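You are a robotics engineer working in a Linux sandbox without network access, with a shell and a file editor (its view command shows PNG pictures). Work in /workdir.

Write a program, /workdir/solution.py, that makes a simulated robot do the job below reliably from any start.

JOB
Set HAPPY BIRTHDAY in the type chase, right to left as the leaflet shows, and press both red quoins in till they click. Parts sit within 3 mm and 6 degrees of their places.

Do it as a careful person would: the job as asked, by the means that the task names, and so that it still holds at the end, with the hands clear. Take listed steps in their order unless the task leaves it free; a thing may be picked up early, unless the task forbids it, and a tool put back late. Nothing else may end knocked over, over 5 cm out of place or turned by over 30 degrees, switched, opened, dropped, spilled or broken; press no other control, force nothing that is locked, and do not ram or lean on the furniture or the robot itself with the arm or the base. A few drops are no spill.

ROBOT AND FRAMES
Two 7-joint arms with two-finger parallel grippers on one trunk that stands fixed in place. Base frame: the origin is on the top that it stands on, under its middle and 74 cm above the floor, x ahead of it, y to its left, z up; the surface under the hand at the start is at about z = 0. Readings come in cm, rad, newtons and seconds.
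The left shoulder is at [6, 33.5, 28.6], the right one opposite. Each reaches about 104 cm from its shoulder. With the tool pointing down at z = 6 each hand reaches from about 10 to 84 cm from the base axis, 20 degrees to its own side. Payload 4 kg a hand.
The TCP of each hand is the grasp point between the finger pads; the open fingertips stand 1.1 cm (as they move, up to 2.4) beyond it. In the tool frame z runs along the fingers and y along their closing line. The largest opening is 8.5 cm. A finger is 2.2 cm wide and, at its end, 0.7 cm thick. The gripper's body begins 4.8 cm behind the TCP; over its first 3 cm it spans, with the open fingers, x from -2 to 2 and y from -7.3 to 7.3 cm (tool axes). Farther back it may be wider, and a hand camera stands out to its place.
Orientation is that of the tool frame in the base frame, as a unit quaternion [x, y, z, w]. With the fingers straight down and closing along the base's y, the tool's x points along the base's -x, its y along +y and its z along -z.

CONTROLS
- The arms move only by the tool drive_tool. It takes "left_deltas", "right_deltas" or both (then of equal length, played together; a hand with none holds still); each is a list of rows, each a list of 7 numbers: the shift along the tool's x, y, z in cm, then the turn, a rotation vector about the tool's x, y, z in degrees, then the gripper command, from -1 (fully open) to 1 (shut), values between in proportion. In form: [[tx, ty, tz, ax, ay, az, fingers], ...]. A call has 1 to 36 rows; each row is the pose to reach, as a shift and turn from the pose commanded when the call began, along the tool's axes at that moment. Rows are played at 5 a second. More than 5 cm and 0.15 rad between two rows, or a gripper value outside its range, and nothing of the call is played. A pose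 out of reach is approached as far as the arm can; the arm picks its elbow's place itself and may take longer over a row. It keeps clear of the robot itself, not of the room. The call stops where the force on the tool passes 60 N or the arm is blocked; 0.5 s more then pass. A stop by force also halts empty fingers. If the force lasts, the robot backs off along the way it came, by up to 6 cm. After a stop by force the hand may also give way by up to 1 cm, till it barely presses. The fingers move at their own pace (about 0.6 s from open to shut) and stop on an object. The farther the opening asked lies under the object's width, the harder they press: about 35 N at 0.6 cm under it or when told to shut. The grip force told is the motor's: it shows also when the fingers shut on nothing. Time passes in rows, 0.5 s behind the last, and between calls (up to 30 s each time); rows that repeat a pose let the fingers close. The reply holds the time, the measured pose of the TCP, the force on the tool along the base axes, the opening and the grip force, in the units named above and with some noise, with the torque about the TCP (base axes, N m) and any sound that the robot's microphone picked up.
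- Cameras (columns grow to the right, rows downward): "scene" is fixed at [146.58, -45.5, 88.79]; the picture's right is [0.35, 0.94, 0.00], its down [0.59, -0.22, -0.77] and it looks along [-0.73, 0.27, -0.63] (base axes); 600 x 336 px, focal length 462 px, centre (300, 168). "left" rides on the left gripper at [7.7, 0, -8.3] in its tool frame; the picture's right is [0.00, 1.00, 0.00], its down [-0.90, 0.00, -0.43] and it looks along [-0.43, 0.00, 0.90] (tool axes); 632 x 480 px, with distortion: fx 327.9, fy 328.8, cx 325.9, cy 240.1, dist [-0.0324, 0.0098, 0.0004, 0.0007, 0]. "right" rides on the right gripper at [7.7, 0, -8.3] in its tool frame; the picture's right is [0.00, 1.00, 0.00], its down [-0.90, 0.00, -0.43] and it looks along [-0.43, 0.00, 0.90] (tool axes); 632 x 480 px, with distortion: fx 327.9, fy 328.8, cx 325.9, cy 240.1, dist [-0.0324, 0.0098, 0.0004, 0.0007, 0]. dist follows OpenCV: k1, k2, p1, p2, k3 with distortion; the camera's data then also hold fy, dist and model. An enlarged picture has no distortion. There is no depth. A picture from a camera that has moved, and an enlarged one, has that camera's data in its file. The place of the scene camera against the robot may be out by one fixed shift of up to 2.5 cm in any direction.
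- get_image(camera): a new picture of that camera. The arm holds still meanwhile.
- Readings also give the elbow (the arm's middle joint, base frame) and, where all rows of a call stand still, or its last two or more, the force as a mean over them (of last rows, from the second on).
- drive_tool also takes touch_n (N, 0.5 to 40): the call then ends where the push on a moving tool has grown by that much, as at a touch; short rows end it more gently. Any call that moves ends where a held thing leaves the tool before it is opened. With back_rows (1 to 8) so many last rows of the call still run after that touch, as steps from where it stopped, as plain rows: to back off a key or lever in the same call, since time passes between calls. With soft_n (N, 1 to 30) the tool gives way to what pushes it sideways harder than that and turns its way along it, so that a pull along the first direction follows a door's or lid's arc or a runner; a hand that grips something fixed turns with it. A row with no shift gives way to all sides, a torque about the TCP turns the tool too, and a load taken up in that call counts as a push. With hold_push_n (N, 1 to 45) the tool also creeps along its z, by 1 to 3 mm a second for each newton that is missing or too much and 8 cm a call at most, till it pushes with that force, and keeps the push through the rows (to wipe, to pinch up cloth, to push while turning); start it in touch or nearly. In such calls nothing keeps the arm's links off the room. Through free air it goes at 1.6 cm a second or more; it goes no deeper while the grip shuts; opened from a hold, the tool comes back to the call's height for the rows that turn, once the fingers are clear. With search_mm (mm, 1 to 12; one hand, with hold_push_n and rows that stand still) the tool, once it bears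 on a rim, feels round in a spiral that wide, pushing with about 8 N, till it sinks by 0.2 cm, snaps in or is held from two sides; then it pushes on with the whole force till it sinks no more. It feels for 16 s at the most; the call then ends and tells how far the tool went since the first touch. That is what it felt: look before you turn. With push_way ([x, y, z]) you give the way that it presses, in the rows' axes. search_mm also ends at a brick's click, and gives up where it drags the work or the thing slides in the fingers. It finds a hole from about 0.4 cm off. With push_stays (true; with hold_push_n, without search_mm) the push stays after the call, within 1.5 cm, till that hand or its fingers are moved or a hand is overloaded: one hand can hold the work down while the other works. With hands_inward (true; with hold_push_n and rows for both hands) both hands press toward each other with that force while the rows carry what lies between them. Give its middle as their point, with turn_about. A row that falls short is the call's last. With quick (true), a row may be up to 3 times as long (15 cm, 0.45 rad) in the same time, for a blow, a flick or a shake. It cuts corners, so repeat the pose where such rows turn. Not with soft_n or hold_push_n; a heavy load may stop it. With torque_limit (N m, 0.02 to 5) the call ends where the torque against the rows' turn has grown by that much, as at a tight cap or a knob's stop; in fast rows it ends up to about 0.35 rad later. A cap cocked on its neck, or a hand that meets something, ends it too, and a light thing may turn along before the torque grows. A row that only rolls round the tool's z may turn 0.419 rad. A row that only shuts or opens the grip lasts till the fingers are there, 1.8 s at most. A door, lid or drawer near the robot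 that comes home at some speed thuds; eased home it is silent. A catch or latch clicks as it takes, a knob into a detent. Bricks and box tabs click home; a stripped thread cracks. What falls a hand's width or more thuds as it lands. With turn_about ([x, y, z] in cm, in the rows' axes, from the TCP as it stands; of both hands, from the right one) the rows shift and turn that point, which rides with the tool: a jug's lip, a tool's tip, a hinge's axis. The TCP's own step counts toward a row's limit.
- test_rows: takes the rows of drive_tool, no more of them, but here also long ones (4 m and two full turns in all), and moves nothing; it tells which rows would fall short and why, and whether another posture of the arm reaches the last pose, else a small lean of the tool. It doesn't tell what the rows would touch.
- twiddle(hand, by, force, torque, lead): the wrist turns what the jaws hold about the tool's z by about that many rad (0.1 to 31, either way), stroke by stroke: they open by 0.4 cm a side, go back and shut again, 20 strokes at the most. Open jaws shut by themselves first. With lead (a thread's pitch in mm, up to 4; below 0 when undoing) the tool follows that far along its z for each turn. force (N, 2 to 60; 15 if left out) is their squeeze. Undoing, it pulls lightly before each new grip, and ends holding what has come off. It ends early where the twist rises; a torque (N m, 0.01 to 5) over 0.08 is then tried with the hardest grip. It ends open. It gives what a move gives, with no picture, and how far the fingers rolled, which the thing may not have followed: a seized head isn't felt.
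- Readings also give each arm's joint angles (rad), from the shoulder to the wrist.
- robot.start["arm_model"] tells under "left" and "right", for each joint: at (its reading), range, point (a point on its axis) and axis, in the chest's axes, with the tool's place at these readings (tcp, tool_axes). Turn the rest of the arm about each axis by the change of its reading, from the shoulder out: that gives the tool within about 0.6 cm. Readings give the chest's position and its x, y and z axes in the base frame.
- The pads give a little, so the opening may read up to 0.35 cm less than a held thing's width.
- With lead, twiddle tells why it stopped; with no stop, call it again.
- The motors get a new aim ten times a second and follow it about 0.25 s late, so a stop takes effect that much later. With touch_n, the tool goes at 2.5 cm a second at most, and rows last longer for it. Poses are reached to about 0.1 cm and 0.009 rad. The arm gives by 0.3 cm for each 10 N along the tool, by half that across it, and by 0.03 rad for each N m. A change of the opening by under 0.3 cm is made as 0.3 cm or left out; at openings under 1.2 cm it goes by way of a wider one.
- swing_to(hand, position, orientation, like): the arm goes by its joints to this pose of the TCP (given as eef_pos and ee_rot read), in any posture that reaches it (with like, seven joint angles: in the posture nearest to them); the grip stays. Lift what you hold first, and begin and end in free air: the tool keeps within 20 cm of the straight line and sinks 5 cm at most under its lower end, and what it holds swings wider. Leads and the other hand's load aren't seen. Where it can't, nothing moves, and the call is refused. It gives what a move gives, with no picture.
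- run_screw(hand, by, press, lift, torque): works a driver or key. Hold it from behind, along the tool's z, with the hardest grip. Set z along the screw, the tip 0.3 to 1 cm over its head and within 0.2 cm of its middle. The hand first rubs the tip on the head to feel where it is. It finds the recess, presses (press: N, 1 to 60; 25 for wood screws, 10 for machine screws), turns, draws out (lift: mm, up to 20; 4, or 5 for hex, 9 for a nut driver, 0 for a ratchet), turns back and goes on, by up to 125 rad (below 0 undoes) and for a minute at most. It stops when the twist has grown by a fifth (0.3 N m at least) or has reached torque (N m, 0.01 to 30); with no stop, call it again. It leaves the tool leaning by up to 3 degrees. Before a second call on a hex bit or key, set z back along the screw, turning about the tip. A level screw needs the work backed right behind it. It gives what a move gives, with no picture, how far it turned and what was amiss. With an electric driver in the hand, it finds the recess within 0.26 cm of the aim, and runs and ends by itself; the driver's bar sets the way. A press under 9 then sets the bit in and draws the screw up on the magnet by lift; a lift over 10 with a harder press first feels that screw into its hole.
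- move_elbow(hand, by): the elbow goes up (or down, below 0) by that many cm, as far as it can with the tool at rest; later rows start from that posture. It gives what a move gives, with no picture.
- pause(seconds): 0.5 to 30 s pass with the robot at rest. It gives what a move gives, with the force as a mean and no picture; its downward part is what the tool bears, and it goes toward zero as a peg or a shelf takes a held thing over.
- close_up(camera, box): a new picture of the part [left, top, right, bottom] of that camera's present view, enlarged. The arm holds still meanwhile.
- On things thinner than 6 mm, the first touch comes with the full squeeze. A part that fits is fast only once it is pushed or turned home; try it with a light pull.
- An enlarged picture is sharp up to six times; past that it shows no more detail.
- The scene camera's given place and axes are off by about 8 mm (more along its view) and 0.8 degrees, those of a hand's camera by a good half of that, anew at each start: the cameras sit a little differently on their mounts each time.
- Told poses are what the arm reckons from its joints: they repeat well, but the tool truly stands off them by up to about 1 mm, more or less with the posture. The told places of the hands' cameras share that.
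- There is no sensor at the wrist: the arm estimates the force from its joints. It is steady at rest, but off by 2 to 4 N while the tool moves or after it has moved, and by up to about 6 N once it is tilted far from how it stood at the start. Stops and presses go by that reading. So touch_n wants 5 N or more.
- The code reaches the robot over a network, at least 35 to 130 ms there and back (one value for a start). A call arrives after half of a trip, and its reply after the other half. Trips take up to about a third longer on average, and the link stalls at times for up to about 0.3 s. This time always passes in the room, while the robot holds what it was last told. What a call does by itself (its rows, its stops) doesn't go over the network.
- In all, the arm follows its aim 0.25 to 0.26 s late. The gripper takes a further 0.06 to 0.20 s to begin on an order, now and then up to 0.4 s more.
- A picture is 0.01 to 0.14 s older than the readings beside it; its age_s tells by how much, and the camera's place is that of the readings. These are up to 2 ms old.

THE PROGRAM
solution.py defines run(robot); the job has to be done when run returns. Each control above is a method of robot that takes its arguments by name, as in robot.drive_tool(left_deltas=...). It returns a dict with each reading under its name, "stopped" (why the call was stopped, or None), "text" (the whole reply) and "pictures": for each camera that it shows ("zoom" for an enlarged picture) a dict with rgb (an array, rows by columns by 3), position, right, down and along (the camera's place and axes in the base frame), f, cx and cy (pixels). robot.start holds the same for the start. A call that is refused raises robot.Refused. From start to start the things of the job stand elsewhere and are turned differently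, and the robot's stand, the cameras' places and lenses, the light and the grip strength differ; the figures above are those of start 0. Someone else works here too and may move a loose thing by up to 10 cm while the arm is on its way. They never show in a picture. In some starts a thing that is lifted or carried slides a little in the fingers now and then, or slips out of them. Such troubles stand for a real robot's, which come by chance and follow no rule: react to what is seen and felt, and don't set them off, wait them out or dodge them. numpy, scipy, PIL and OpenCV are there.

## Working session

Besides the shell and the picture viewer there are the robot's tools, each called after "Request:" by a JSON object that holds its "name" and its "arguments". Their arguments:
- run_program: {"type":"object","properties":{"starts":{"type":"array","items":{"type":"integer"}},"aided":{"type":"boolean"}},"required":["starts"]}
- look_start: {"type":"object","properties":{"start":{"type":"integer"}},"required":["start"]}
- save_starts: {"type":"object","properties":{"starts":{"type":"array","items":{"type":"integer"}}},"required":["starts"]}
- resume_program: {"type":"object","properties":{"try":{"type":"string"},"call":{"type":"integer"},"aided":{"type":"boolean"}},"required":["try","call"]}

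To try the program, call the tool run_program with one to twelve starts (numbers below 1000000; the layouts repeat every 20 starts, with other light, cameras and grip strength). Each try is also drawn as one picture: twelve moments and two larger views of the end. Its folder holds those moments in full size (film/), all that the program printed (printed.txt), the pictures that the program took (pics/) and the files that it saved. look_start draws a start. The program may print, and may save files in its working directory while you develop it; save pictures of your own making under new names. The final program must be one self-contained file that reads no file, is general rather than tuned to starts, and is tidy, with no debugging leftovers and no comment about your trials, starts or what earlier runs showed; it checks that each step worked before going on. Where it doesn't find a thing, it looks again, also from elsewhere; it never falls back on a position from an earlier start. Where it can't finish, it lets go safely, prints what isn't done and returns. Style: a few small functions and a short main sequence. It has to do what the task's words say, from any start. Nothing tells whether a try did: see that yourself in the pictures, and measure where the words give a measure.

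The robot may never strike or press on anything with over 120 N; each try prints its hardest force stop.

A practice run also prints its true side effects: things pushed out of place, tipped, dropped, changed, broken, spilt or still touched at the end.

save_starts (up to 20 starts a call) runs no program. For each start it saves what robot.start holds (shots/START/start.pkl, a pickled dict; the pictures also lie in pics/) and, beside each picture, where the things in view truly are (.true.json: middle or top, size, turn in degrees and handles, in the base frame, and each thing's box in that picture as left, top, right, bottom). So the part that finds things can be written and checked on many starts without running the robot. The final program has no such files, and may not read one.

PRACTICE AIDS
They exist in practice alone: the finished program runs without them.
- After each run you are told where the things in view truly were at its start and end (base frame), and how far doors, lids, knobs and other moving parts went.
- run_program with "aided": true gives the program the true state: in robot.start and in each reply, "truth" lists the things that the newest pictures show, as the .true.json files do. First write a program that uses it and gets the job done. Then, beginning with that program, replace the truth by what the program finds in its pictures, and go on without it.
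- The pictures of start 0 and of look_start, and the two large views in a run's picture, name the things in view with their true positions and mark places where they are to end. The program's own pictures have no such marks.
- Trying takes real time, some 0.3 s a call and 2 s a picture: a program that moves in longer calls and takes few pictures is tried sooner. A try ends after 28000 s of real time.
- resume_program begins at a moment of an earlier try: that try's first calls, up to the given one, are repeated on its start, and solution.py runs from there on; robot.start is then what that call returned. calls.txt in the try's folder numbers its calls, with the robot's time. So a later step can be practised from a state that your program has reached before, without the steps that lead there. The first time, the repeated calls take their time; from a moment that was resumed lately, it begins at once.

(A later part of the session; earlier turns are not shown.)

Request:
{"name": "run_program", "arguments": {"starts": [124,125,126,127,128,129,133,134,135,136], "aided": true}}

```text
start 124: the program ran to its end; ended at 647 s after 450 calls; force stops 0; side effects: none; picture: runs/025_start124/film.png
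truly, at the start (base frame, cm): wooden letter h block middle [43.9, -16.0, 1.2], turned 46.0 degrees; wooden letter a block middle [39.7, -28.2, 1.2], turned 143.0 degrees; wooden letter p block middle [18.7, -14.4, 1.2], turned -128.0 degrees; wooden letter p block middle [34.1, 28.5, 1.2], turned -134.0 degrees; wooden letter y block middle [17.5, -9.7, 1.2], turned -136.0 degrees; wooden letter b block middle [34.6, -29.3, 1.2], turned 78.0 degrees; wooden letter i block middle [16.1, 27.3, 1.2], turned 161.0 degrees; wooden letter r block middle [8.6, -11.5, 1.2], turned -4.0 degrees; wooden letter t block middle [34.7, 11.3, 1.2], turned -41.0 degrees; wooden letter h block middle [20.7, -36.7, 1.2], turned -129.0 degrees; wooden letter d block middle [16.1, 16.3, 1.2], turned 143.0 degrees; wooden letter a block middle [11.0, 5.3, 1.2], turned -7.0 degrees; wooden letter y block middle [22.6, 12.2, 1.2], turned 27.0 degrees; red quoin middle [14.0, -16.2, 1.0], turned -109.0 degrees; red quoin middle [14.3, -28.9, 1.0], turned -109.0 degrees; type leaflet middle [59.7, -4.1, 13.3], turned -91.0 degrees
truly, at the end (base frame, cm): wooden letter h block middle [31.8, -14.7, 2.0], turned -90.0 degrees; wooden letter a block middle [26.2, -7.0, 2.0], turned -90.0 degrees; wooden letter p block middle [31.8, -9.3, 2.0], turned -90.0 degrees; wooden letter p block middle [31.8, -10.9, 2.0], turned -90.0 degrees; wooden letter y block middle [31.8, -7.5, 2.0], turned -90.0 degrees; wooden letter b block middle [26.2, -17.2, 2.0], turned -90.0 degrees; wooden letter i block middle [26.2, -15.9, 2.0], turned -90.0 degrees; wooden letter r block middle [26.2, -14.5, 2.0], turned -90.0 degrees; wooden letter t block middle [26.2, -12.7, 2.0], turned -90.0 degrees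; wooden letter h block middle [26.2, -10.9, 2.0], turned -90.0 degrees; wooden letter d block middle [26.2, -9.1, 2.0], turned -90.0 degrees; wooden letter a block middle [31.8, -12.8, 2.0], turned -90.0 degrees; wooden letter y block middle [26.2, -5.0, 2.0], turned -90.0 degrees; red quoin middle [31.8, -5.4, 1.8], turned -89.0 degrees; red quoin middle [26.2, -2.9, 1.8], turned -90.0 degrees
[ 450  647.2   508] END [6, 9]

start 125: the program ran to its end; ended at 1092 s after 684 calls; force stops 0; side effects: none; picture: runs/025_start125/film.png
truly, at the start (base frame, cm): wooden letter h block middle [22.9, 19.4, 1.2], turned -144.0 degrees; wooden letter a block middle [41.6, -3.8, 1.2], turned 11.0 degrees; wooden letter p block middle [34.4, 13.5, 1.2], turned 10.0 degrees; wooden letter p block middle [38.4, 27.8, 1.2], turned -164.0 degrees; wooden letter y block middle [15.7, -7.5, 1.2], turned -60.0 degrees; wooden letter b block middle [42.2, -19.0, 1.2], turned 128.0 degrees; wooden letter i block middle [33.8, 35.7, 1.2], turned 55.0 degrees; wooden letter r block middle [11.9, -18.4, 1.2], turned 12.0 degrees; wooden letter t block middle [28.4, 32.3, 1.2], turned 168.0 degrees; wooden letter h block middle [34.6, -21.8, 1.2], turned 126.0 degrees; wooden letter d block middle [25.6, 11.8, 1.2], turned 153.0 degrees; wooden letter a block middle [29.7, 25.2, 1.2], turned -110.0 degrees; wooden letter y block middle [36.1, 8.6, 1.2], turned -50.0 degrees; red quoin middle [27.8, -28.6, 1.0], turned 178.0 degrees; red quoin middle [23.3, -37.0, 1.0], turned -105.0 degrees; type leaflet middle [58.6, -6.1, 13.3], turned -86.0 degrees
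truly, at the end (base frame, cm): wooden letter h block middle [31.8, -9.7, 2.0], turned -90.0 degrees; wooden letter a block middle [26.2, -2.1, 2.0], turned -90.0 degrees; wooden letter p block middle [31.8, -5.9, 2.0], turned -90.0 degrees; wooden letter p block middle [31.8, -4.3, 2.0], turned -90.0 degrees; wooden letter y block middle [26.2, 0.0, 2.0], turned -90.0 degrees; wooden letter b block middle [26.2, -12.2, 2.0], turned -90.0 degrees; wooden letter i block middle [26.2, -10.9, 2.0], turned -90.0 degrees; wooden letter r block middle [26.2, -9.5, 2.0], turned -90.0 degrees; wooden letter t block middle [26.2, -7.7, 2.0], turned -90.0 degrees; wooden letter h block middle [26.2, -5.9, 2.0], turned -90.0 degrees; wooden letter d block middle [26.2, -4.0, 2.0], turned -90.0 degrees; wooden letter a block middle [31.8, -7.8, 2.0], turned -90.0 degrees; wooden letter y block middle [31.8, -2.5, 2.0], turned -90.0 degrees; red quoin middle [26.2, 2.1, 1.8], turned 90.0 degrees; red quoin middle [31.8, -0.4, 1.8], turned 90.0 degrees
[ 277  428.0   328] TROUBLE the part didn't go into the slot [31.77 -0.56  7.12]
[ 378  552.7   426] TROUBLE the part didn't go into the slot [31.81 -0.7   7.03]
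[ 684 1091.7   799] END [6, 9]

start 126: the program ran to its end; ended at 669 s after 460 calls; force stops 0; side effects: none; picture: runs/025_start126/film.png
truly, at the start (base frame, cm): wooden letter h block middle [26.9, -7.1, 1.2], turned -177.0 degrees; wooden letter a block middle [80.1, -5.9, 1.2], turned -12.0 degrees; wooden letter p block middle [66.9, 2.1, 1.2], turned 85.0 degrees; wooden letter p block middle [38.9, -3.9, 1.2], turned -179.0 degrees; wooden letter y block middle [37.2, 4.0, 1.2], turned -166.0 degrees; wooden letter b block middle [55.7, -21.1, 1.2], turned 129.0 degrees; wooden letter i block middle [36.9, -19.3, 1.2], turned -26.0 degrees; wooden letter r block middle [68.8, -6.1, 1.2], turned -177.0 degrees; wooden letter t block middle [48.2, -18.5, 1.2], turned 85.0 degrees; wooden letter h block middle [86.6, 4.3, 1.2], turned 133.0 degrees; wooden letter d block middle [20.9, 8.1, 1.2], turned -168.0 degrees; wooden letter a block middle [56.6, 6.8, 1.2], turned -38.0 degrees; wooden letter y block middle [50.6, 1.6, 1.2], turned -79.0 degrees; red quoin middle [72.5, 0.3, 1.0], turned 67.0 degrees; red quoin middle [71.8, -27.8, 1.0], turned -104.0 degrees; type leaflet middle [61.3, 24.0, 13.3], turned -12.0 degrees
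truly, at the end (base frame, cm): wooden letter h block middle [59.7, -3.3, 2.0], turned 0.0 degrees; wooden letter a block middle [52.0, -8.8, 2.0], turned 0.0 degrees; wooden letter p block middle [54.3, -3.2, 2.0], turned 0.0 degrees; wooden letter p block middle [55.9, -3.2, 2.0], turned 0.0 degrees; wooden letter y block middle [52.4, -3.2, 2.0], turned 0.0 degrees; wooden letter b block middle [62.2, -8.8, 2.0], turned 0.0 degrees; wooden letter i block middle [60.8, -8.8, 2.0], turned 180.0 degrees; wooden letter r block middle [59.4, -8.8, 2.0], turned 0.0 degrees; wooden letter t block middle [57.7, -8.8, 2.0], turned 0.0 degrees; wooden letter h block middle [55.9, -8.8, 2.0], turned 0.0 degrees; wooden letter d block middle [54.0, -8.8, 2.0], turned 0.0 degrees; wooden letter a block middle [57.8, -3.2, 2.0], turned 0.0 degrees; wooden letter y block middle [50.0, -8.8, 2.0], turned 0.0 degrees; red quoin middle [47.9, -8.8, 1.8], turned 180.0 degrees; red quoin middle [50.4, -3.2, 1.8], turned 0.0 degrees; type leaflet middle [61.3, 24.0, 13.3], turned -12.0 degrees
[ 460  669.1   532] END [6, 9]

start 127: the program ran to its end; ended at 623 s after 445 calls; force stops 0; side effects: none; picture: runs/025_start127/film.png
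truly, at the start (base frame, cm): wooden letter h block middle [56.9, -26.5, 1.2], turned 96.0 degrees; wooden letter a block middle [66.2, 6.3, 1.2], turned 97.0 degrees; wooden letter p block middle [19.2, -4.5, 1.2], turned -176.0 degrees; wooden letter p block middle [59.4, 6.9, 1.2], turned 139.0 degrees; wooden letter y block middle [81.0, -6.7, 1.2], turned -28.0 degrees; wooden letter b block middle [66.7, 1.6, 1.2], turned -166.0 degrees; wooden letter i block middle [43.0, -7.1, 1.2], turned 157.0 degrees; wooden letter r block middle [77.4, 0.6, 1.2], turned -92.0 degrees; wooden letter t block middle [36.0, 2.9, 1.2], turned 83.0 degrees; wooden letter h block middle [86.6, -8.9, 1.2], turned -115.0 degrees; wooden letter d block middle [40.9, 0.6, 1.2], turned -31.0 degrees; wooden letter a block middle [52.8, 7.3, 1.2], turned -34.0 degrees; wooden letter y block middle [26.3, -7.0, 1.2], turned -161.0 degrees; red quoin middle [72.1, -4.7, 1.0], turned -26.0 degrees; red quoin middle [68.6, -27.6, 1.0], turned 130.0 degrees; type leaflet middle [58.7, 22.2, 13.3], turned -2.0 degrees
truly, at the end (base frame, cm): wooden letter h block middle [59.7, -3.2, 2.0], turned 0.0 degrees; wooden letter a block middle [52.0, -8.8, 2.0], turned 0.0 degrees; wooden letter p block middle [55.9, -3.2, 2.0], turned 0.0 degrees; wooden letter p block middle [54.2, -3.2, 2.0], turned -1.0 degrees; wooden letter y block middle [50.0, -8.8, 2.0], turned 0.0 degrees; wooden letter b block middle [62.2, -8.8, 2.0], turned 0.0 degrees; wooden letter i block middle [60.8, -8.8, 2.0], turned 180.0 degrees; wooden letter r block middle [59.4, -8.8, 2.0], turned 0.0 degrees; wooden letter t block middle [57.7, -8.8, 2.0], turned 0.0 degrees; wooden letter h block middle [55.9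, -8.8, 2.0], turned 0.0 degrees; wooden letter d block middle [54.0, -8.8, 2.0], turned 0.0 degrees; wooden letter a block middle [57.8, -3.2, 2.0], turned 0.0 degrees; wooden letter y block middle [52.4, -3.2, 2.0], turned 0.0 degrees; red quoin middle [47.9, -8.8, 1.8], turned -180.0 degrees; red quoin middle [50.4, -3.2, 1.8], turned -180.0 degrees; type leaflet middle [58.7, 22.2, 13.3], turned -2.0 degrees
[ 445  623.5   501] END [6, 9]

start 128: the program ran to its end; ended at 714 s after 499 calls; force stops 0; side effects: none; picture: runs/025_start128/film.png
truly, at the start (base frame, cm): wooden letter h block middle [30.8, -1.9, 1.2], turned 137.0 degrees; wooden letter a block middle [73.4, 0.4, 1.2], turned -116.0 degrees; wooden letter p block middle [35.3, -11.6, 1.2], turned -86.0 degrees; wooden letter p block middle [45.1, 7.2, 1.2], turned 65.0 degrees; wooden letter y block middle [69.4, 6.3, 1.2], turned 179.0 degrees; wooden letter b block middle [78.2, -13.4, 1.2], turned 58.0 degrees; wooden letter i block middle [47.0, -19.7, 1.2], turned -23.0 degrees; wooden letter r block middle [90.4, -5.0, 1.2], turned 173.0 degrees; wooden letter t block middle [29.1, 2.7, 1.2], turned 70.0 degrees; wooden letter h block middle [59.6, 4.6, 1.2], turned 92.0 degrees; wooden letter d block middle [55.2, 8.4, 1.2], turned 96.0 degrees; wooden letter a block middle [20.3, 1.3, 1.2], turned -74.0 degrees; wooden letter y block middle [31.8, 16.8, 1.2], turned -105.0 degrees; red quoin middle [55.5, -15.7, 1.0], turned 89.0 degrees; red quoin middle [77.9, -5.8, 1.0], turned -80.0 degrees; type leaflet middle [58.7, 23.0, 13.3], turned -3.0 degrees
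truly, at the end (base frame, cm): wooden letter h block middle [59.7, -3.2, 2.0], turned 0.0 degrees; wooden letter a block middle [57.8, -3.2, 2.0], turned 0.0 degrees; wooden letter p block middle [55.9, -3.2, 2.0], turned 0.0 degrees; wooden letter p block middle [54.3, -3.2, 2.0], turned 0.0 degrees; wooden letter y block middle [52.5, -3.2, 2.0], turned 0.0 degrees; wooden letter b block middle [62.2, -8.8, 2.0], turned 0.0 degrees; wooden letter i block middle [60.8, -8.8, 2.0], turned 0.0 degrees; wooden letter r block middle [59.5, -8.8, 2.0], turned 0.0 degrees; wooden letter t block middle [57.7, -8.8, 2.0], turned 0.0 degrees; wooden letter h block middle [55.9, -8.8, 2.0], turned 0.0 degrees; wooden letter d block middle [54.1, -8.8, 2.0], turned 0.0 degrees; wooden letter a block middle [52.1, -8.8, 2.0], turned 0.0 degrees; wooden letter y block middle [50.1, -8.8, 2.0], turned 0.0 degrees; red quoin middle [50.4, -3.2, 1.8], turned 0.0 degrees; red quoin middle [47.9, -8.8, 1.8], turned 180.0 degrees; type leaflet middle [58.7, 23.0, 13.3], turned -3.0 degrees
[ 499  713.5   568] END [6, 9]

start 129: the program ran to its end; ended at 717 s after 505 calls; force stops 0; side effects: none; picture: runs/025_start129/film.png
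truly, at the start (base frame, cm): wooden letter h block middle [39.3, -8.9, 1.2], turned -18.0 degrees; wooden letter a block middle [40.6, -17.7, 1.2], turned -18.0 degrees; wooden letter p block middle [57.8, -22.8, 1.2], turned 49.0 degrees; wooden letter p block middle [52.0, -21.4, 1.2], turned 162.0 degrees; wooden letter y block middle [39.9, -0.5, 1.2], turned 132.0 degrees; wooden letter b block middle [71.9, 2.5, 1.2], turned -161.0 degrees; wooden letter i block middle [18.5, -14.2, 1.2], turned 109.0 degrees; wooden letter r block middle [86.1, -5.9, 1.2], turned 16.0 degrees; wooden letter t block middle [22.8, -0.5, 1.2], turned -62.0 degrees; wooden letter h block middle [87.8, -21.7, 1.2], turned -109.0 degrees; wooden letter d block middle [34.7, -10.3, 1.2], turned 125.0 degrees; wooden letter a block middle [34.4, 2.4, 1.2], turned -85.0 degrees; wooden letter y block middle [32.6, -16.9, 1.2], turned -29.0 degrees; red quoin middle [63.9, -15.0, 1.0], turned -71.0 degrees; red quoin middle [79.6, -1.9, 1.0], turned 144.0 degrees; type leaflet middle [42.8, 21.1, 13.3], turned 7.0 degrees
truly, at the end (base frame, cm): wooden letter h block middle [59.7, -3.2, 2.0], turned 0.0 degrees; wooden letter a block middle [57.8, -3.2, 2.0], turned 0.0 degrees; wooden letter p block middle [54.3, -3.2, 2.0], turned 0.0 degrees; wooden letter p block middle [55.9, -3.2, 2.0], turned 0.0 degrees; wooden letter y block middle [52.5, -3.2, 2.0], turned 0.0 degrees; wooden letter b block middle [62.2, -8.8, 2.0], turned 0.0 degrees; wooden letter i block middle [60.8, -8.8, 2.0], turned 0.0 degrees; wooden letter r block middle [59.4, -8.8, 2.0], turned 0.0 degrees; wooden letter t block middle [57.7, -8.8, 2.0], turned 0.0 degrees; wooden letter h block middle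 [55.9, -8.8, 2.0], turned 0.0 degrees; wooden letter d block middle [54.0, -8.8, 2.0], turned 0.0 degrees; wooden letter a block middle [52.0, -8.8, 2.0], turned 0.0 degrees; wooden letter y block middle [50.0, -8.8, 2.0], turned 0.0 degrees; red quoin middle [47.9, -8.8, 1.8], turned 0.0 degrees; red quoin middle [50.4, -3.2, 1.8], turned 0.0 degrees; type leaflet middle [42.8, 21.1, 13.3], turned 7.0 degrees
[ 158  231.4   187] TROUBLE the part slipped out of the fingers [ 63.8  -14.86   8.34]
[ 505  717.2   569] END [6, 9]

start 133: the program ran to its end; ended at 752 s after 490 calls; force stops 0; side effects: none; picture: runs/025_start133/film.png
truly, at the start (base frame, cm): wooden letter h block middle [33.1, 24.2, 1.2], turned 83.0 degrees; wooden letter a block middle [28.4, -22.5, 1.2], turned -18.0 degrees; wooden letter p block middle [8.9, 14.9, 1.2], turned -78.0 degrees; wooden letter p block middle [12.9, -4.7, 1.2], turned -34.0 degrees; wooden letter y block middle [44.2, -4.8, 1.2], turned 95.0 degrees; wooden letter b block middle [30.4, -36.0, 1.2], turned 174.0 degrees; wooden letter i block middle [39.2, 17.5, 1.2], turned 137.0 degrees; wooden letter r block middle [39.9, -25.0, 1.2], turned -11.0 degrees; wooden letter t block middle [27.2, 34.0, 1.2], turned 30.0 degrees; wooden letter h block middle [29.3, 9.9, 1.2], turned 100.0 degrees; wooden letter d block middle [18.2, -17.2, 1.2], turned -41.0 degrees; wooden letter a block middle [10.7, 2.7, 1.2], turned -168.0 degrees; wooden letter y block middle [36.7, 7.2, 1.2], turned -53.0 degrees; red quoin middle [40.3, -19.1, 1.0], turned -169.0 degrees; red quoin middle [18.8, -23.6, 1.0], turned -80.0 degrees; type leaflet middle [60.6, -1.5, 13.3], turned -98.0 degrees
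truly, at the end (base frame, cm): wooden letter h block middle [26.2, -5.9, 2.0], turned -90.0 degrees; wooden letter a block middle [26.2, -2.1, 2.0], turned -90.0 degrees; wooden letter p block middle [31.8, -4.3, 2.0], turned -90.0 degrees; wooden letter p block middle [31.8, -5.9, 2.0], turned -90.0 degrees; wooden letter y block middle [31.8, -2.5, 2.0], turned -90.0 degrees; wooden letter b block middle [26.2, -12.2, 2.0], turned -90.0 degrees; wooden letter i block middle [26.2, -10.9, 2.0], turned -90.0 degrees; wooden letter r block middle [26.2, -9.5, 2.0], turned -90.0 degrees; wooden letter t block middle [26.2, -7.7, 2.0], turned -90.0 degrees; wooden letter h block middle [31.8, -9.7, 2.0], turned -90.0 degrees; wooden letter d block middle [26.2, -4.1, 2.0], turned -90.0 degrees; wooden letter a block middle [31.8, -7.8, 2.0], turned -90.0 degrees; wooden letter y block middle [26.2, -0.1, 2.0], turned -90.0 degrees; red quoin middle [31.8, -0.4, 1.8], turned 90.0 degrees; red quoin middle [26.2, 2.1, 1.8], turned 90.0 degrees
[ 490  751.7   568] END [6, 9]

start 134: the program ran to its end; ended at 576 s after 404 calls; force stops 0; side effects: none; picture: runs/025_start134/film.png
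truly, at the start (base frame, cm): wooden letter h block middle [42.3, 3.2, 1.2], turned 56.0 degrees; wooden letter a block middle [71.7, -19.2, 1.2], turned 34.0 degrees; wooden letter p block middle [66.1, 7.0, 1.2], turned -109.0 degrees; wooden letter p block middle [54.4, 7.5, 1.2], turned -119.0 degrees; wooden letter y block middle [38.0, -14.4, 1.2], turned 139.0 degrees; wooden letter b block middle [78.1, -11.9, 1.2], turned 129.0 degrees; wooden letter i block middle [25.1, -6.3, 1.2], turned -134.0 degrees; wooden letter r block middle [86.2, -8.2, 1.2], turned -37.0 degrees; wooden letter t block middle [50.4, -24.5, 1.2], turned 133.0 degrees; wooden letter h block middle [62.4, -17.3, 1.2], turned 7.0 degrees; wooden letter d block middle [69.8, -0.2, 1.2], turned -10.0 degrees; wooden letter a block middle [37.5, -3.7, 1.2], turned 38.0 degrees; wooden letter y block middle [30.9, 5.0, 1.2], turned 125.0 degrees; red quoin middle [60.6, 6.6, 1.0], turned -53.0 degrees; red quoin middle [61.6, -22.1, 1.0], turned -77.0 degrees; type leaflet middle [60.4, 22.3, 13.3], turned 0.0 degrees
truly, at the end (base frame, cm): wooden letter h block middle [59.7, -3.2, 2.0], turned 0.0 degrees; wooden letter a block middle [52.1, -8.8, 2.0], turned 0.0 degrees; wooden letter p block middle [54.3, -3.2, 2.0], turned 0.0 degrees; wooden letter p block middle [55.9, -3.2, 2.0], turned 0.0 degrees; wooden letter y block middle [50.0, -8.8, 2.0], turned 0.0 degrees; wooden letter b block middle [62.2, -8.8, 2.0], turned 0.0 degrees; wooden letter i block middle [60.8, -8.8, 2.0], turned 0.0 degrees; wooden letter r block middle [59.4, -8.8, 2.0], turned 0.0 degrees; wooden letter t block middle [57.7, -8.8, 2.0], turned 0.0 degrees; wooden letter h block middle [55.9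, -8.8, 2.0], turned 0.0 degrees; wooden letter d block middle [54.0, -8.8, 2.0], turned 0.0 degrees; wooden letter a block middle [57.8, -3.2, 2.0], turned 0.0 degrees; wooden letter y block middle [52.4, -3.2, 2.0], turned 0.0 degrees; red quoin middle [50.4, -3.2, 1.8], turned 0.0 degrees; red quoin middle [47.9, -8.8, 1.8], turned 0.0 degrees; type leaflet middle [60.4, 22.3, 13.3], turned 0.0 degrees
[ 404  575.8   456] END [6, 9]

start 135: the program ran to its end; ended at 689 s after 474 calls; force stops 0; side effects: none; picture: runs/025_start135/film.png
truly, at the start (base frame, cm): wooden letter h block middle [46.8, -23.1, 1.2], turned -98.0 degrees; wooden letter a block middle [85.6, -12.3, 1.2], turned 158.0 degrees; wooden letter p block middle [34.2, -0.3, 1.2], turned 39.0 degrees; wooden letter p block middle [50.2, 7.0, 1.2], turned -142.0 degrees; wooden letter y block middle [75.5, 14.1, 1.2], turned 50.0 degrees; wooden letter b block middle [49.5, -13.8, 1.2], turned -37.0 degrees; wooden letter i block middle [54.6, -19.9, 1.2], turned 174.0 degrees; wooden letter r block middle [67.9, 7.3, 1.2], turned 66.0 degrees; wooden letter t block middle [31.5, -18.9, 1.2], turned -148.0 degrees; wooden letter h block middle [73.8, -4.1, 1.2], turned 73.0 degrees; wooden letter d block middle [55.6, 3.3, 1.2], turned 38.0 degrees; wooden letter a block middle [21.6, 12.8, 1.2], turned -9.0 degrees; wooden letter y block middle [27.3, -0.8, 1.2], turned 178.0 degrees; red quoin middle [73.1, 1.2, 1.0], turned -26.0 degrees; red quoin middle [81.9, -19.8, 1.0], turned -31.0 degrees; type leaflet middle [51.3, 23.3, 13.3], turned 0.0 degrees
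truly, at the end (base frame, cm): wooden letter h block middle [59.7, -3.2, 2.0], turned 0.0 degrees; wooden letter a block middle [57.8, -3.2, 2.0], turned 0.0 degrees; wooden letter p block middle [55.9, -3.2, 2.0], turned 0.0 degrees; wooden letter p block middle [54.3, -3.2, 2.0], turned 1.0 degrees; wooden letter y block middle [50.0, -8.8, 2.0], turned 0.0 degrees; wooden letter b block middle [62.2, -8.8, 2.0], turned 0.0 degrees; wooden letter i block middle [60.8, -8.8, 2.0], turned 0.0 degrees; wooden letter r block middle [59.4, -8.8, 2.0], turned 0.0 degrees; wooden letter t block middle [57.7, -8.8, 2.0], turned 0.0 degrees; wooden letter h block middle [55.9, -8.8, 2.0], turned 0.0 degrees; wooden letter d block middle [54.0, -8.8, 2.0], turned 0.0 degrees; wooden letter a block middle [52.1, -8.8, 2.0], turned 0.0 degrees; wooden letter y block middle [52.4, -3.2, 2.0], turned 0.0 degrees; red quoin middle [50.4, -3.2, 1.8], turned 0.0 degrees; red quoin middle [47.9, -8.8, 1.8], turned 180.0 degrees; type leaflet middle [51.3, 23.3, 13.3], turned 0.0 degrees
[ 474  688.9   536] END [6, 9]

start 136: the program ran to its end; ended at 830 s after 560 calls; force stops 0; side effects: none; picture: runs/025_start136/film.png
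truly, at the start (base frame, cm): wooden letter h block middle [39.5, -11.7, 1.2], turned 173.0 degrees; wooden letter a block middle [28.5, -21.2, 1.2], turned 36.0 degrees; wooden letter p block middle [12.0, 24.6, 1.2], turned 119.0 degrees; wooden letter p block middle [17.5, -7.7, 1.2], turned -42.0 degrees; wooden letter y block middle [49.3, -23.5, 1.2], turned -175.0 degrees; wooden letter b block middle [13.5, -26.7, 1.2], turned 37.0 degrees; wooden letter i block middle [28.3, 31.5, 1.2], turned 117.0 degrees; wooden letter r block middle [27.5, -31.7, 1.2], turned -56.0 degrees; wooden letter t block middle [29.6, 25.1, 1.2], turned -168.0 degrees; wooden letter h block middle [14.6, -31.2, 1.2], turned -57.0 degrees; wooden letter d block middle [19.2, 13.2, 1.2], turned -16.0 degrees; wooden letter a block middle [20.6, 20.1, 1.2], turned -116.0 degrees; wooden letter y block middle [32.5, 13.8, 1.2], turned 142.0 degrees; red quoin middle [27.7, -13.3, 1.0], turned 61.0 degrees; red quoin middle [9.5, -22.1, 1.0], turned 57.0 degrees; type leaflet middle [57.4, 4.1, 13.3], turned -83.0 degrees
truly, at the end (base frame, cm): wooden letter h block middle [31.8, -4.7, 2.0], turned -90.0 degrees; wooden letter a block middle [26.2, 2.9, 2.0], turned -90.0 degrees; wooden letter p block middle [31.8, 0.7, 2.0], turned -90.0 degrees; wooden letter p block middle [31.8, -0.9, 2.0], turned -90.0 degrees; wooden letter y block middle [26.2, 5.0, 2.0], turned -91.0 degrees; wooden letter b block middle [26.2, -7.2, 2.0], turned -90.0 degrees; wooden letter i block middle [26.2, -5.9, 2.0], turned 90.0 degrees; wooden letter r block middle [26.2, -4.5, 2.0], turned -90.0 degrees; wooden letter t block middle [26.2, -2.7, 2.0], turned -90.0 degrees; wooden letter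 h block middle [26.2, -0.9, 2.0], turned -90.0 degrees; wooden letter d block middle [26.2, 1.0, 2.0], turned -90.0 degrees; wooden letter a block middle [31.8, -2.8, 2.0], turned -90.0 degrees; wooden letter y block middle [31.8, 2.5, 2.0], turned -90.0 degrees; red quoin middle [31.8, 4.6, 1.8], turned 90.0 degrees; red quoin middle [26.2, 7.1, 1.8], turned -90.0 degrees
[ 560  830.0   638] END [6, 9]
```

```bash
cd /workdir; dev/lg 025_start125 all | awk '{n=substr($0,2,4)+0} n>=170 && n<=240' | grep -v "read_block\|TEXT" | cut -c1-170 | head -90
```

```text
[ 170  282.9   207]     swing l [35.83  8.66  8.35] err [0.02 0.08 0.05] q [ 0.68  0.51  0.01  2.03 -0.02  0.6   0.21] gap 3.4 F [-1.8 -0.8 -1.3]
[ 171  283.9   207]     drive l [35.83  8.66  8.35] at [0.04 0.05 0.04] F [-2.   0.4  0.5] gap 4.61  
[ 171  283.9   207] < hover_over (G(left tw180 ln0 sh0.28 pl1.1 direct) Y[ 36.01   8.45 -49.82]b0.0m0.03) 
[ 174  283.9   209] > take  G(left tw180 ln0 sh0.28 pl1.1 direct) Y[ 36.02   8.47 -49.84]b0.0m0.02
[ 175  285.8   210]     drive l [35.83  8.66  8.35] at [0.04 0.04 0.05] F [-2.   0.4  0.5] gap 3.49  
[ 176  286.8   210]     drive l [35.85  8.68  5.55] at [-0.02  0.    0.03] F [-1.4  0.4  0.1] gap 3.49  
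[ 177  288.7   211]     drive l [35.85  8.68  3.55] at [ 0.01  0.   -0.01] F [-1.2 -0.4 -1.1] gap 3.49  t7
[ 178  289.9   212]     drive l [35.85  8.68  3.55] at [ 0.03 -0.01 -0.01] F [-1.2 -0.3 -1. ] gap 2.39  
[ 179  291.1   213]     drive l [35.85  8.68  8.35] at [-0.01  0.02  0.05] F [-3.   0.2 -0.6] gap 2.39  
[ 179  291.1   213] > set_part  G(left tw180 ln0 sh0.28 pl1.1 direct)
[ 180  293.3   215]     swing l [31.71 -2.28  9.15] err [ 0.01 -0.05 -0.01] q [ 0.93  0.58 -0.01  1.85  0.01  0.71  0.63] gap 2.39 F [-1.1 -0.8 -0.2]
[ 181  293.3   215] < measure_chase True [28.91 -5.09] 269.95 HELD Y off [0.   0.02 0.05] yaw -90.0 tilt 0
[ 182  294.5   216]     drive l [31.78 -1.54  6.05] at [ 0.01 -0.01 -0.01] F [-1.1  0.1 -0.2] gap 2.39  
[ 183  295.3   217]     drive l [31.77 -1.53  5.85] at [0.02 0.02 0.05] F [-0.4  0.4 -0.4] gap 2.39  
[ 184  297.9   219]     drive l [31.77 -1.53  3.85] at [ 0.   -0.02  0.5 ] F [-0.8  0.7  2. ] gap 2.39 TOUCH t7
[ 184  297.9   219] < lower_into_slot -3.28 asked -3.28 sideways 0.06
[ 185  298.7   220]     drive l [31.77 -1.55  4.5 ] at [ 0.    0.03 -0.07] F [-0.7  0.1  1. ] gap 2.39  
[ 186  301.7   222]     drive l [31.77 -3.54  4.5 ] at [-0.01  1.32  0.02] F [-1.3  2.4  0.1] gap 2.39 TOUCH t6
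[ 187  302.9   223]     drive l [31.77 -2.22  4.5 ] at [-0.01 -0.05  0.03] F [-1.9  1.5 -0.4] gap 3.4  
[ 188  304.2   224]     drive l [31.77 -2.22  9.3 ] at [-0.03 -0.09 -0.02] F [-0.6 -0.2 -0.8] gap 3.4  
[ 189  304.2   225]   verify Y[ 31.69  -2.52 -90.24]b0.8m0.06 [-0.02 -0.   -0.  ]
[ 189  304.2   225] < set_part None ends [-3.55  8.08]
[ 189  304.2   225] > bring  quoin
[ 190  311.3   228]     swing l [38. 28. 44.] err [-0.02  0.05 -0.01] q [0.17 0.03 0.02 1.41 0.   1.71 2.59] gap 3.4 F [-1.1 -0.7 -0.2]
[ 191  319.9   232]     swing r [ 28.23 -28.64   8.18] err [-0.   -0.   -0.03] q [ 0.15  0.43  0.03  2.29 -0.08  0.68 -0.08] gap 8.53 F [-0.4  0.3  0.8]
[ 192  321.2   233]     drive r [ 28.23 -28.64   8.18] at [-0.   -0.   -0.03] F [-0.4  0.2  0.7] gap 4.52  
[ 192  321.2   233] < hover_over (G(right tw180 ln-15 sh0.00 pl1.2 fetch) quoin[ 27.81 -28.62  -1.75]b0.0m0.00) 
[ 195  321.2   235] > take  G(right tw180 ln-15 sh0.00 pl1.2 fetch) quoin[ 27.85 -28.69  -1.85]b0.0m0.01
[ 196  322.8   235]     drive r [ 28.23 -28.64   8.18] at [-0.   -0.   -0.03] F [-0.3  0.1  0.8] gap 3.51  
[ 197  323.9   236]     drive r [ 28.26 -28.7    5.38] at [ 0.01  0.   -0.04] F [-1.2 -0.2  0.6] gap 3.51  
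[ 198  325.7   237]     drive r [ 28.26 -28.7    3.38] at [-0.03 -0.04 -0.03] F [-1.4  0.9  2.3] gap 3.51  t7
[ 199  326.9   238]     drive r [ 28.26 -28.7    3.38] at [-0.03 -0.04 -0.01] F [-0.7  0.4  2. ] gap 2.39  
[ 200  328.2   239]     drive r [ 28.26 -28.7    8.18] at [0.04 0.01 0.  ] F [-1.7  0.7  0.2] gap 2.39  
[ 200  328.2   239] > put_down 
[ 201  330.0   241]     swing r [ 39.92 -28.01   8.18] err [ 0.02  0.   -0.06] q [ 0.12  0.6   0.01  1.91 -0.05  0.9  -0.1 ] gap 2.39 F [-1.2 -0.4  1.1]
[ 202  330.8   242]     drive r [ 39.92 -28.01   6.38] at [0.01 0.02 0.04] F [ 0.6 -0.2  1. ] gap 2.39  
[ 203  333.1   244]     drive r [ 39.92 -28.01   3.28] at [-0.03 -0.02  0.08] F [-1.  0.  4.] gap 2.39  t6
[ 204  334.3   245]     drive r [ 39.92 -28.01   3.28] at [-0.05 -0.01 -0.04] F [-1.1  1.   2.1] gap 3.79  
[ 205  335.6   245]     drive r [ 39.92 -28.01   8.18] at [-0.02 -0.03 -0.02] F [-0.9 -0.1 -0.6] gap 3.79  
[ 205  335.6   245] > bring  quoin
[ 206  337.5   246]     swing r [ 39.25 -27.99   8.35] err [-0.04 -0.03  0.03] q [ 0.17  0.44  0.03  2.18 -0.02  0.53 -0.15] gap 3.79 F [-0.6 -0.7  0.3]
[ 207  338.5   247]     drive r [ 39.25 -27.99   8.35] at [-0.01 -0.01  0.01] F [-0.7 -0.7  0.3] gap 4.61  
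[ 207  338.5   247] < hover_over (G(right tw180 ln0 sh0.25 pl1.1 direct) quoin[ 39.5  -28.    -1.85]b0.0m1.00) 
[ 210  338.5   249] > take  G(right tw180 ln0 sh0.25 pl1.1 direct) quoin[ 39.49 -28.    -1.81]b0.0m0.01
[ 211  340.2   250]     drive r [ 39.25 -27.99   8.35] at [-0.01 -0.01  0.01] F [-0.7 -0.7  0.2] gap 3.49  
[ 212  341.2   250]     drive r [ 39.24 -27.99   5.55] at [ 0.03  0.01 -0.03] F [-0.1 -0.9  2.2] gap 3.49  
[ 213  343.1   251]     drive r [ 39.24 -27.99   3.55] at [-0.05  0.02  0.01] F [ 0.1 -0.2  0.4] gap 3.49  t7
[ 214  344.1   254]     drive r [ 39.24 -27.99   3.55] at [-0.04  0.02  0.03] F [ 0.1 -0.1  1.1] gap 2.39  
[ 215  345.3   255]     drive r [ 39.24 -27.99   8.35] at [-0.02 -0.01  0.08] F [-0.7  0.5  0.8] gap 2.39  
[ 215  345.3   255] > set_part  G(right tw180 ln0 sh0.25 pl1.1 direct)
[ 216  352.7   262]     swing r [31.71 -0.29  9.15] err [ 0.04 -0.01 -0.02] q [ 0.94  0.55  0.05  1.92 -0.04  0.68 -2.43] gap 2.39 F [ 0.9 -0.5  1.5]
[ 217  352.7   263] < measure_chase True [29.09 -5.11] 269.73 HELD quoin off [ 0.15 -0.05 -0.01] yaw 90.0 tilt 0
[ 218  353.9   264]     drive r [31.91 -0.28  7.05] at [-0.02 -0.03 -0.01] F [0.4 0.6 1.1] gap 2.39  
[ 219  354.8   264]     drive r [31.93 -0.26  6.85] at [-0.01 -0.04  0.04] F [ 0.  -0.2  1.2] gap 2.39  
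[ 220  357.5   267]     drive r [31.93 -0.26  3.85] at [-0.05 -0.02  1.31] F [-0.3 -0.4  1. ] gap 2.39 TOUCH t7
[ 221  358.3   267]     drive r [31.93 -0.26  7.05] at [-0.01  0.02  0.04] F [-0.3  0.5 -0.1] gap 2.39  
[ 222  359.2   268]     drive r [32.01 -0.28  7.05] at [0.03 0.03 0.03] F [-0.1  0.   0.9] gap 2.39  
[ 223  360.1   269]     drive r [31.98 -0.32  6.85] at [-0.03  0.01  0.  ] F [0.7 0.5 1. ] gap 2.39  
[ 224  362.7   271]     drive r [31.98 -0.32  3.85] at [-0.05 -0.    1.38] F [-0.2  0.6  1.7] gap 2.39 TOUCH t7
[ 225  363.6   272]     drive r [31.98 -0.32  7.05] at [0.03 0.03 0.05] F [-0.5 -0.3  0.1] gap 2.39  
[ 226  364.4   273]     drive r [31.81 -0.28  7.05] at [-0.05  0.01 -0.02] F [-0.7  0.2  0.6] gap 2.39  
[ 227  365.2   273]     drive r [31.86 -0.3   6.85] at [ 0.02  0.02 -0.03] F [-0.1 -0.1  1.4] gap 2.39  
[ 228  367.9   276]     drive r [31.86 -0.3   3.85] at [-0.01  0.02  1.26] F [-0.1 -0.6  1.3] gap 2.39 TOUCH t7
[ 229  368.7   276]     drive r [31.86 -0.3   7.05] at [-0.01  0.02  0.06] F [-0.6 -0.2  0.3] gap 2.39  
[ 230  369.6   277]     drive r [31.91 -0.13  7.05] at [-0.04  0.    0.  ] F [-0.9 -0.7  0.1] gap 2.39  
[ 231  370.4   278]     drive r [31.95 -0.14  6.85] at [ 0.02 -0.05 -0.05] F [-0.7  0.4  0.4] gap 2.39  
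[ 232  373.0   280]     drive r [31.95 -0.14  3.85] at [-0.02 -0.02  1.34] F [-1.4 -0.9  0.9] gap 2.39 TOUCH t7
[ 233  373.9   281]     drive r [31.95 -0.14  7.05] at [0.01 0.03 0.08] F [-0.6 -0.4  0.1] gap 2.39  
[ 234  374.7   282]     drive r [31.91 -0.43  7.05] at [-0.04 -0.07  0.02] F [-0.9  0.6  1.2] gap 2.39  
[ 235  375.5   282]     drive r [31.94 -0.37  6.85] at [-0.03  0.02 -0.03] F [-0.4  0.   2.1] gap 2.39  
[ 236  378.4   285]     drive r [31.94 -0.37  3.85] at [-0.14  0.09  1.17] F [-1.8 -0.1  2.3] gap 2.39 TOUCH t7
[ 237  379.4   286]     drive r [31.94 -0.37  7.05] at [-0.    0.04  0.1 ] F [-0.1 -0.8  1. ] gap 2.39  
[ 238  380.2   286]     drive r [32.01 -0.13  7.05] at [-0.03  0.03  0.05] F [-0.4 -0.6  0.5] gap 2.39  
[ 239  381.2   287]     drive r [32.04 -0.17  6.85] at [-0.05  0.03  0.03] F [ 0.1 -0.2  0.2] gap 2.39  
[ 240  383.9   289]     drive r [32.04 -0.17  3.85] at [-0.14  0.01  1.32] F [-1.1 -0.1  2. ] gap 2.39 TOUCH t7
```

```bash
cd /workdir && ls && wc -l src/*.py
```

```text
__pycache__
build.sh
dev
old
pics
runs
shots
solution.py
src
start0
view
  105 src/a_head.py
  158 src/b_view.py
  196 src/c_find.py
  210 src/d_arm.py
  200 src/e_move.py
  354 src/f_job.py
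  115 src/z_debug.py
 1338 total
```

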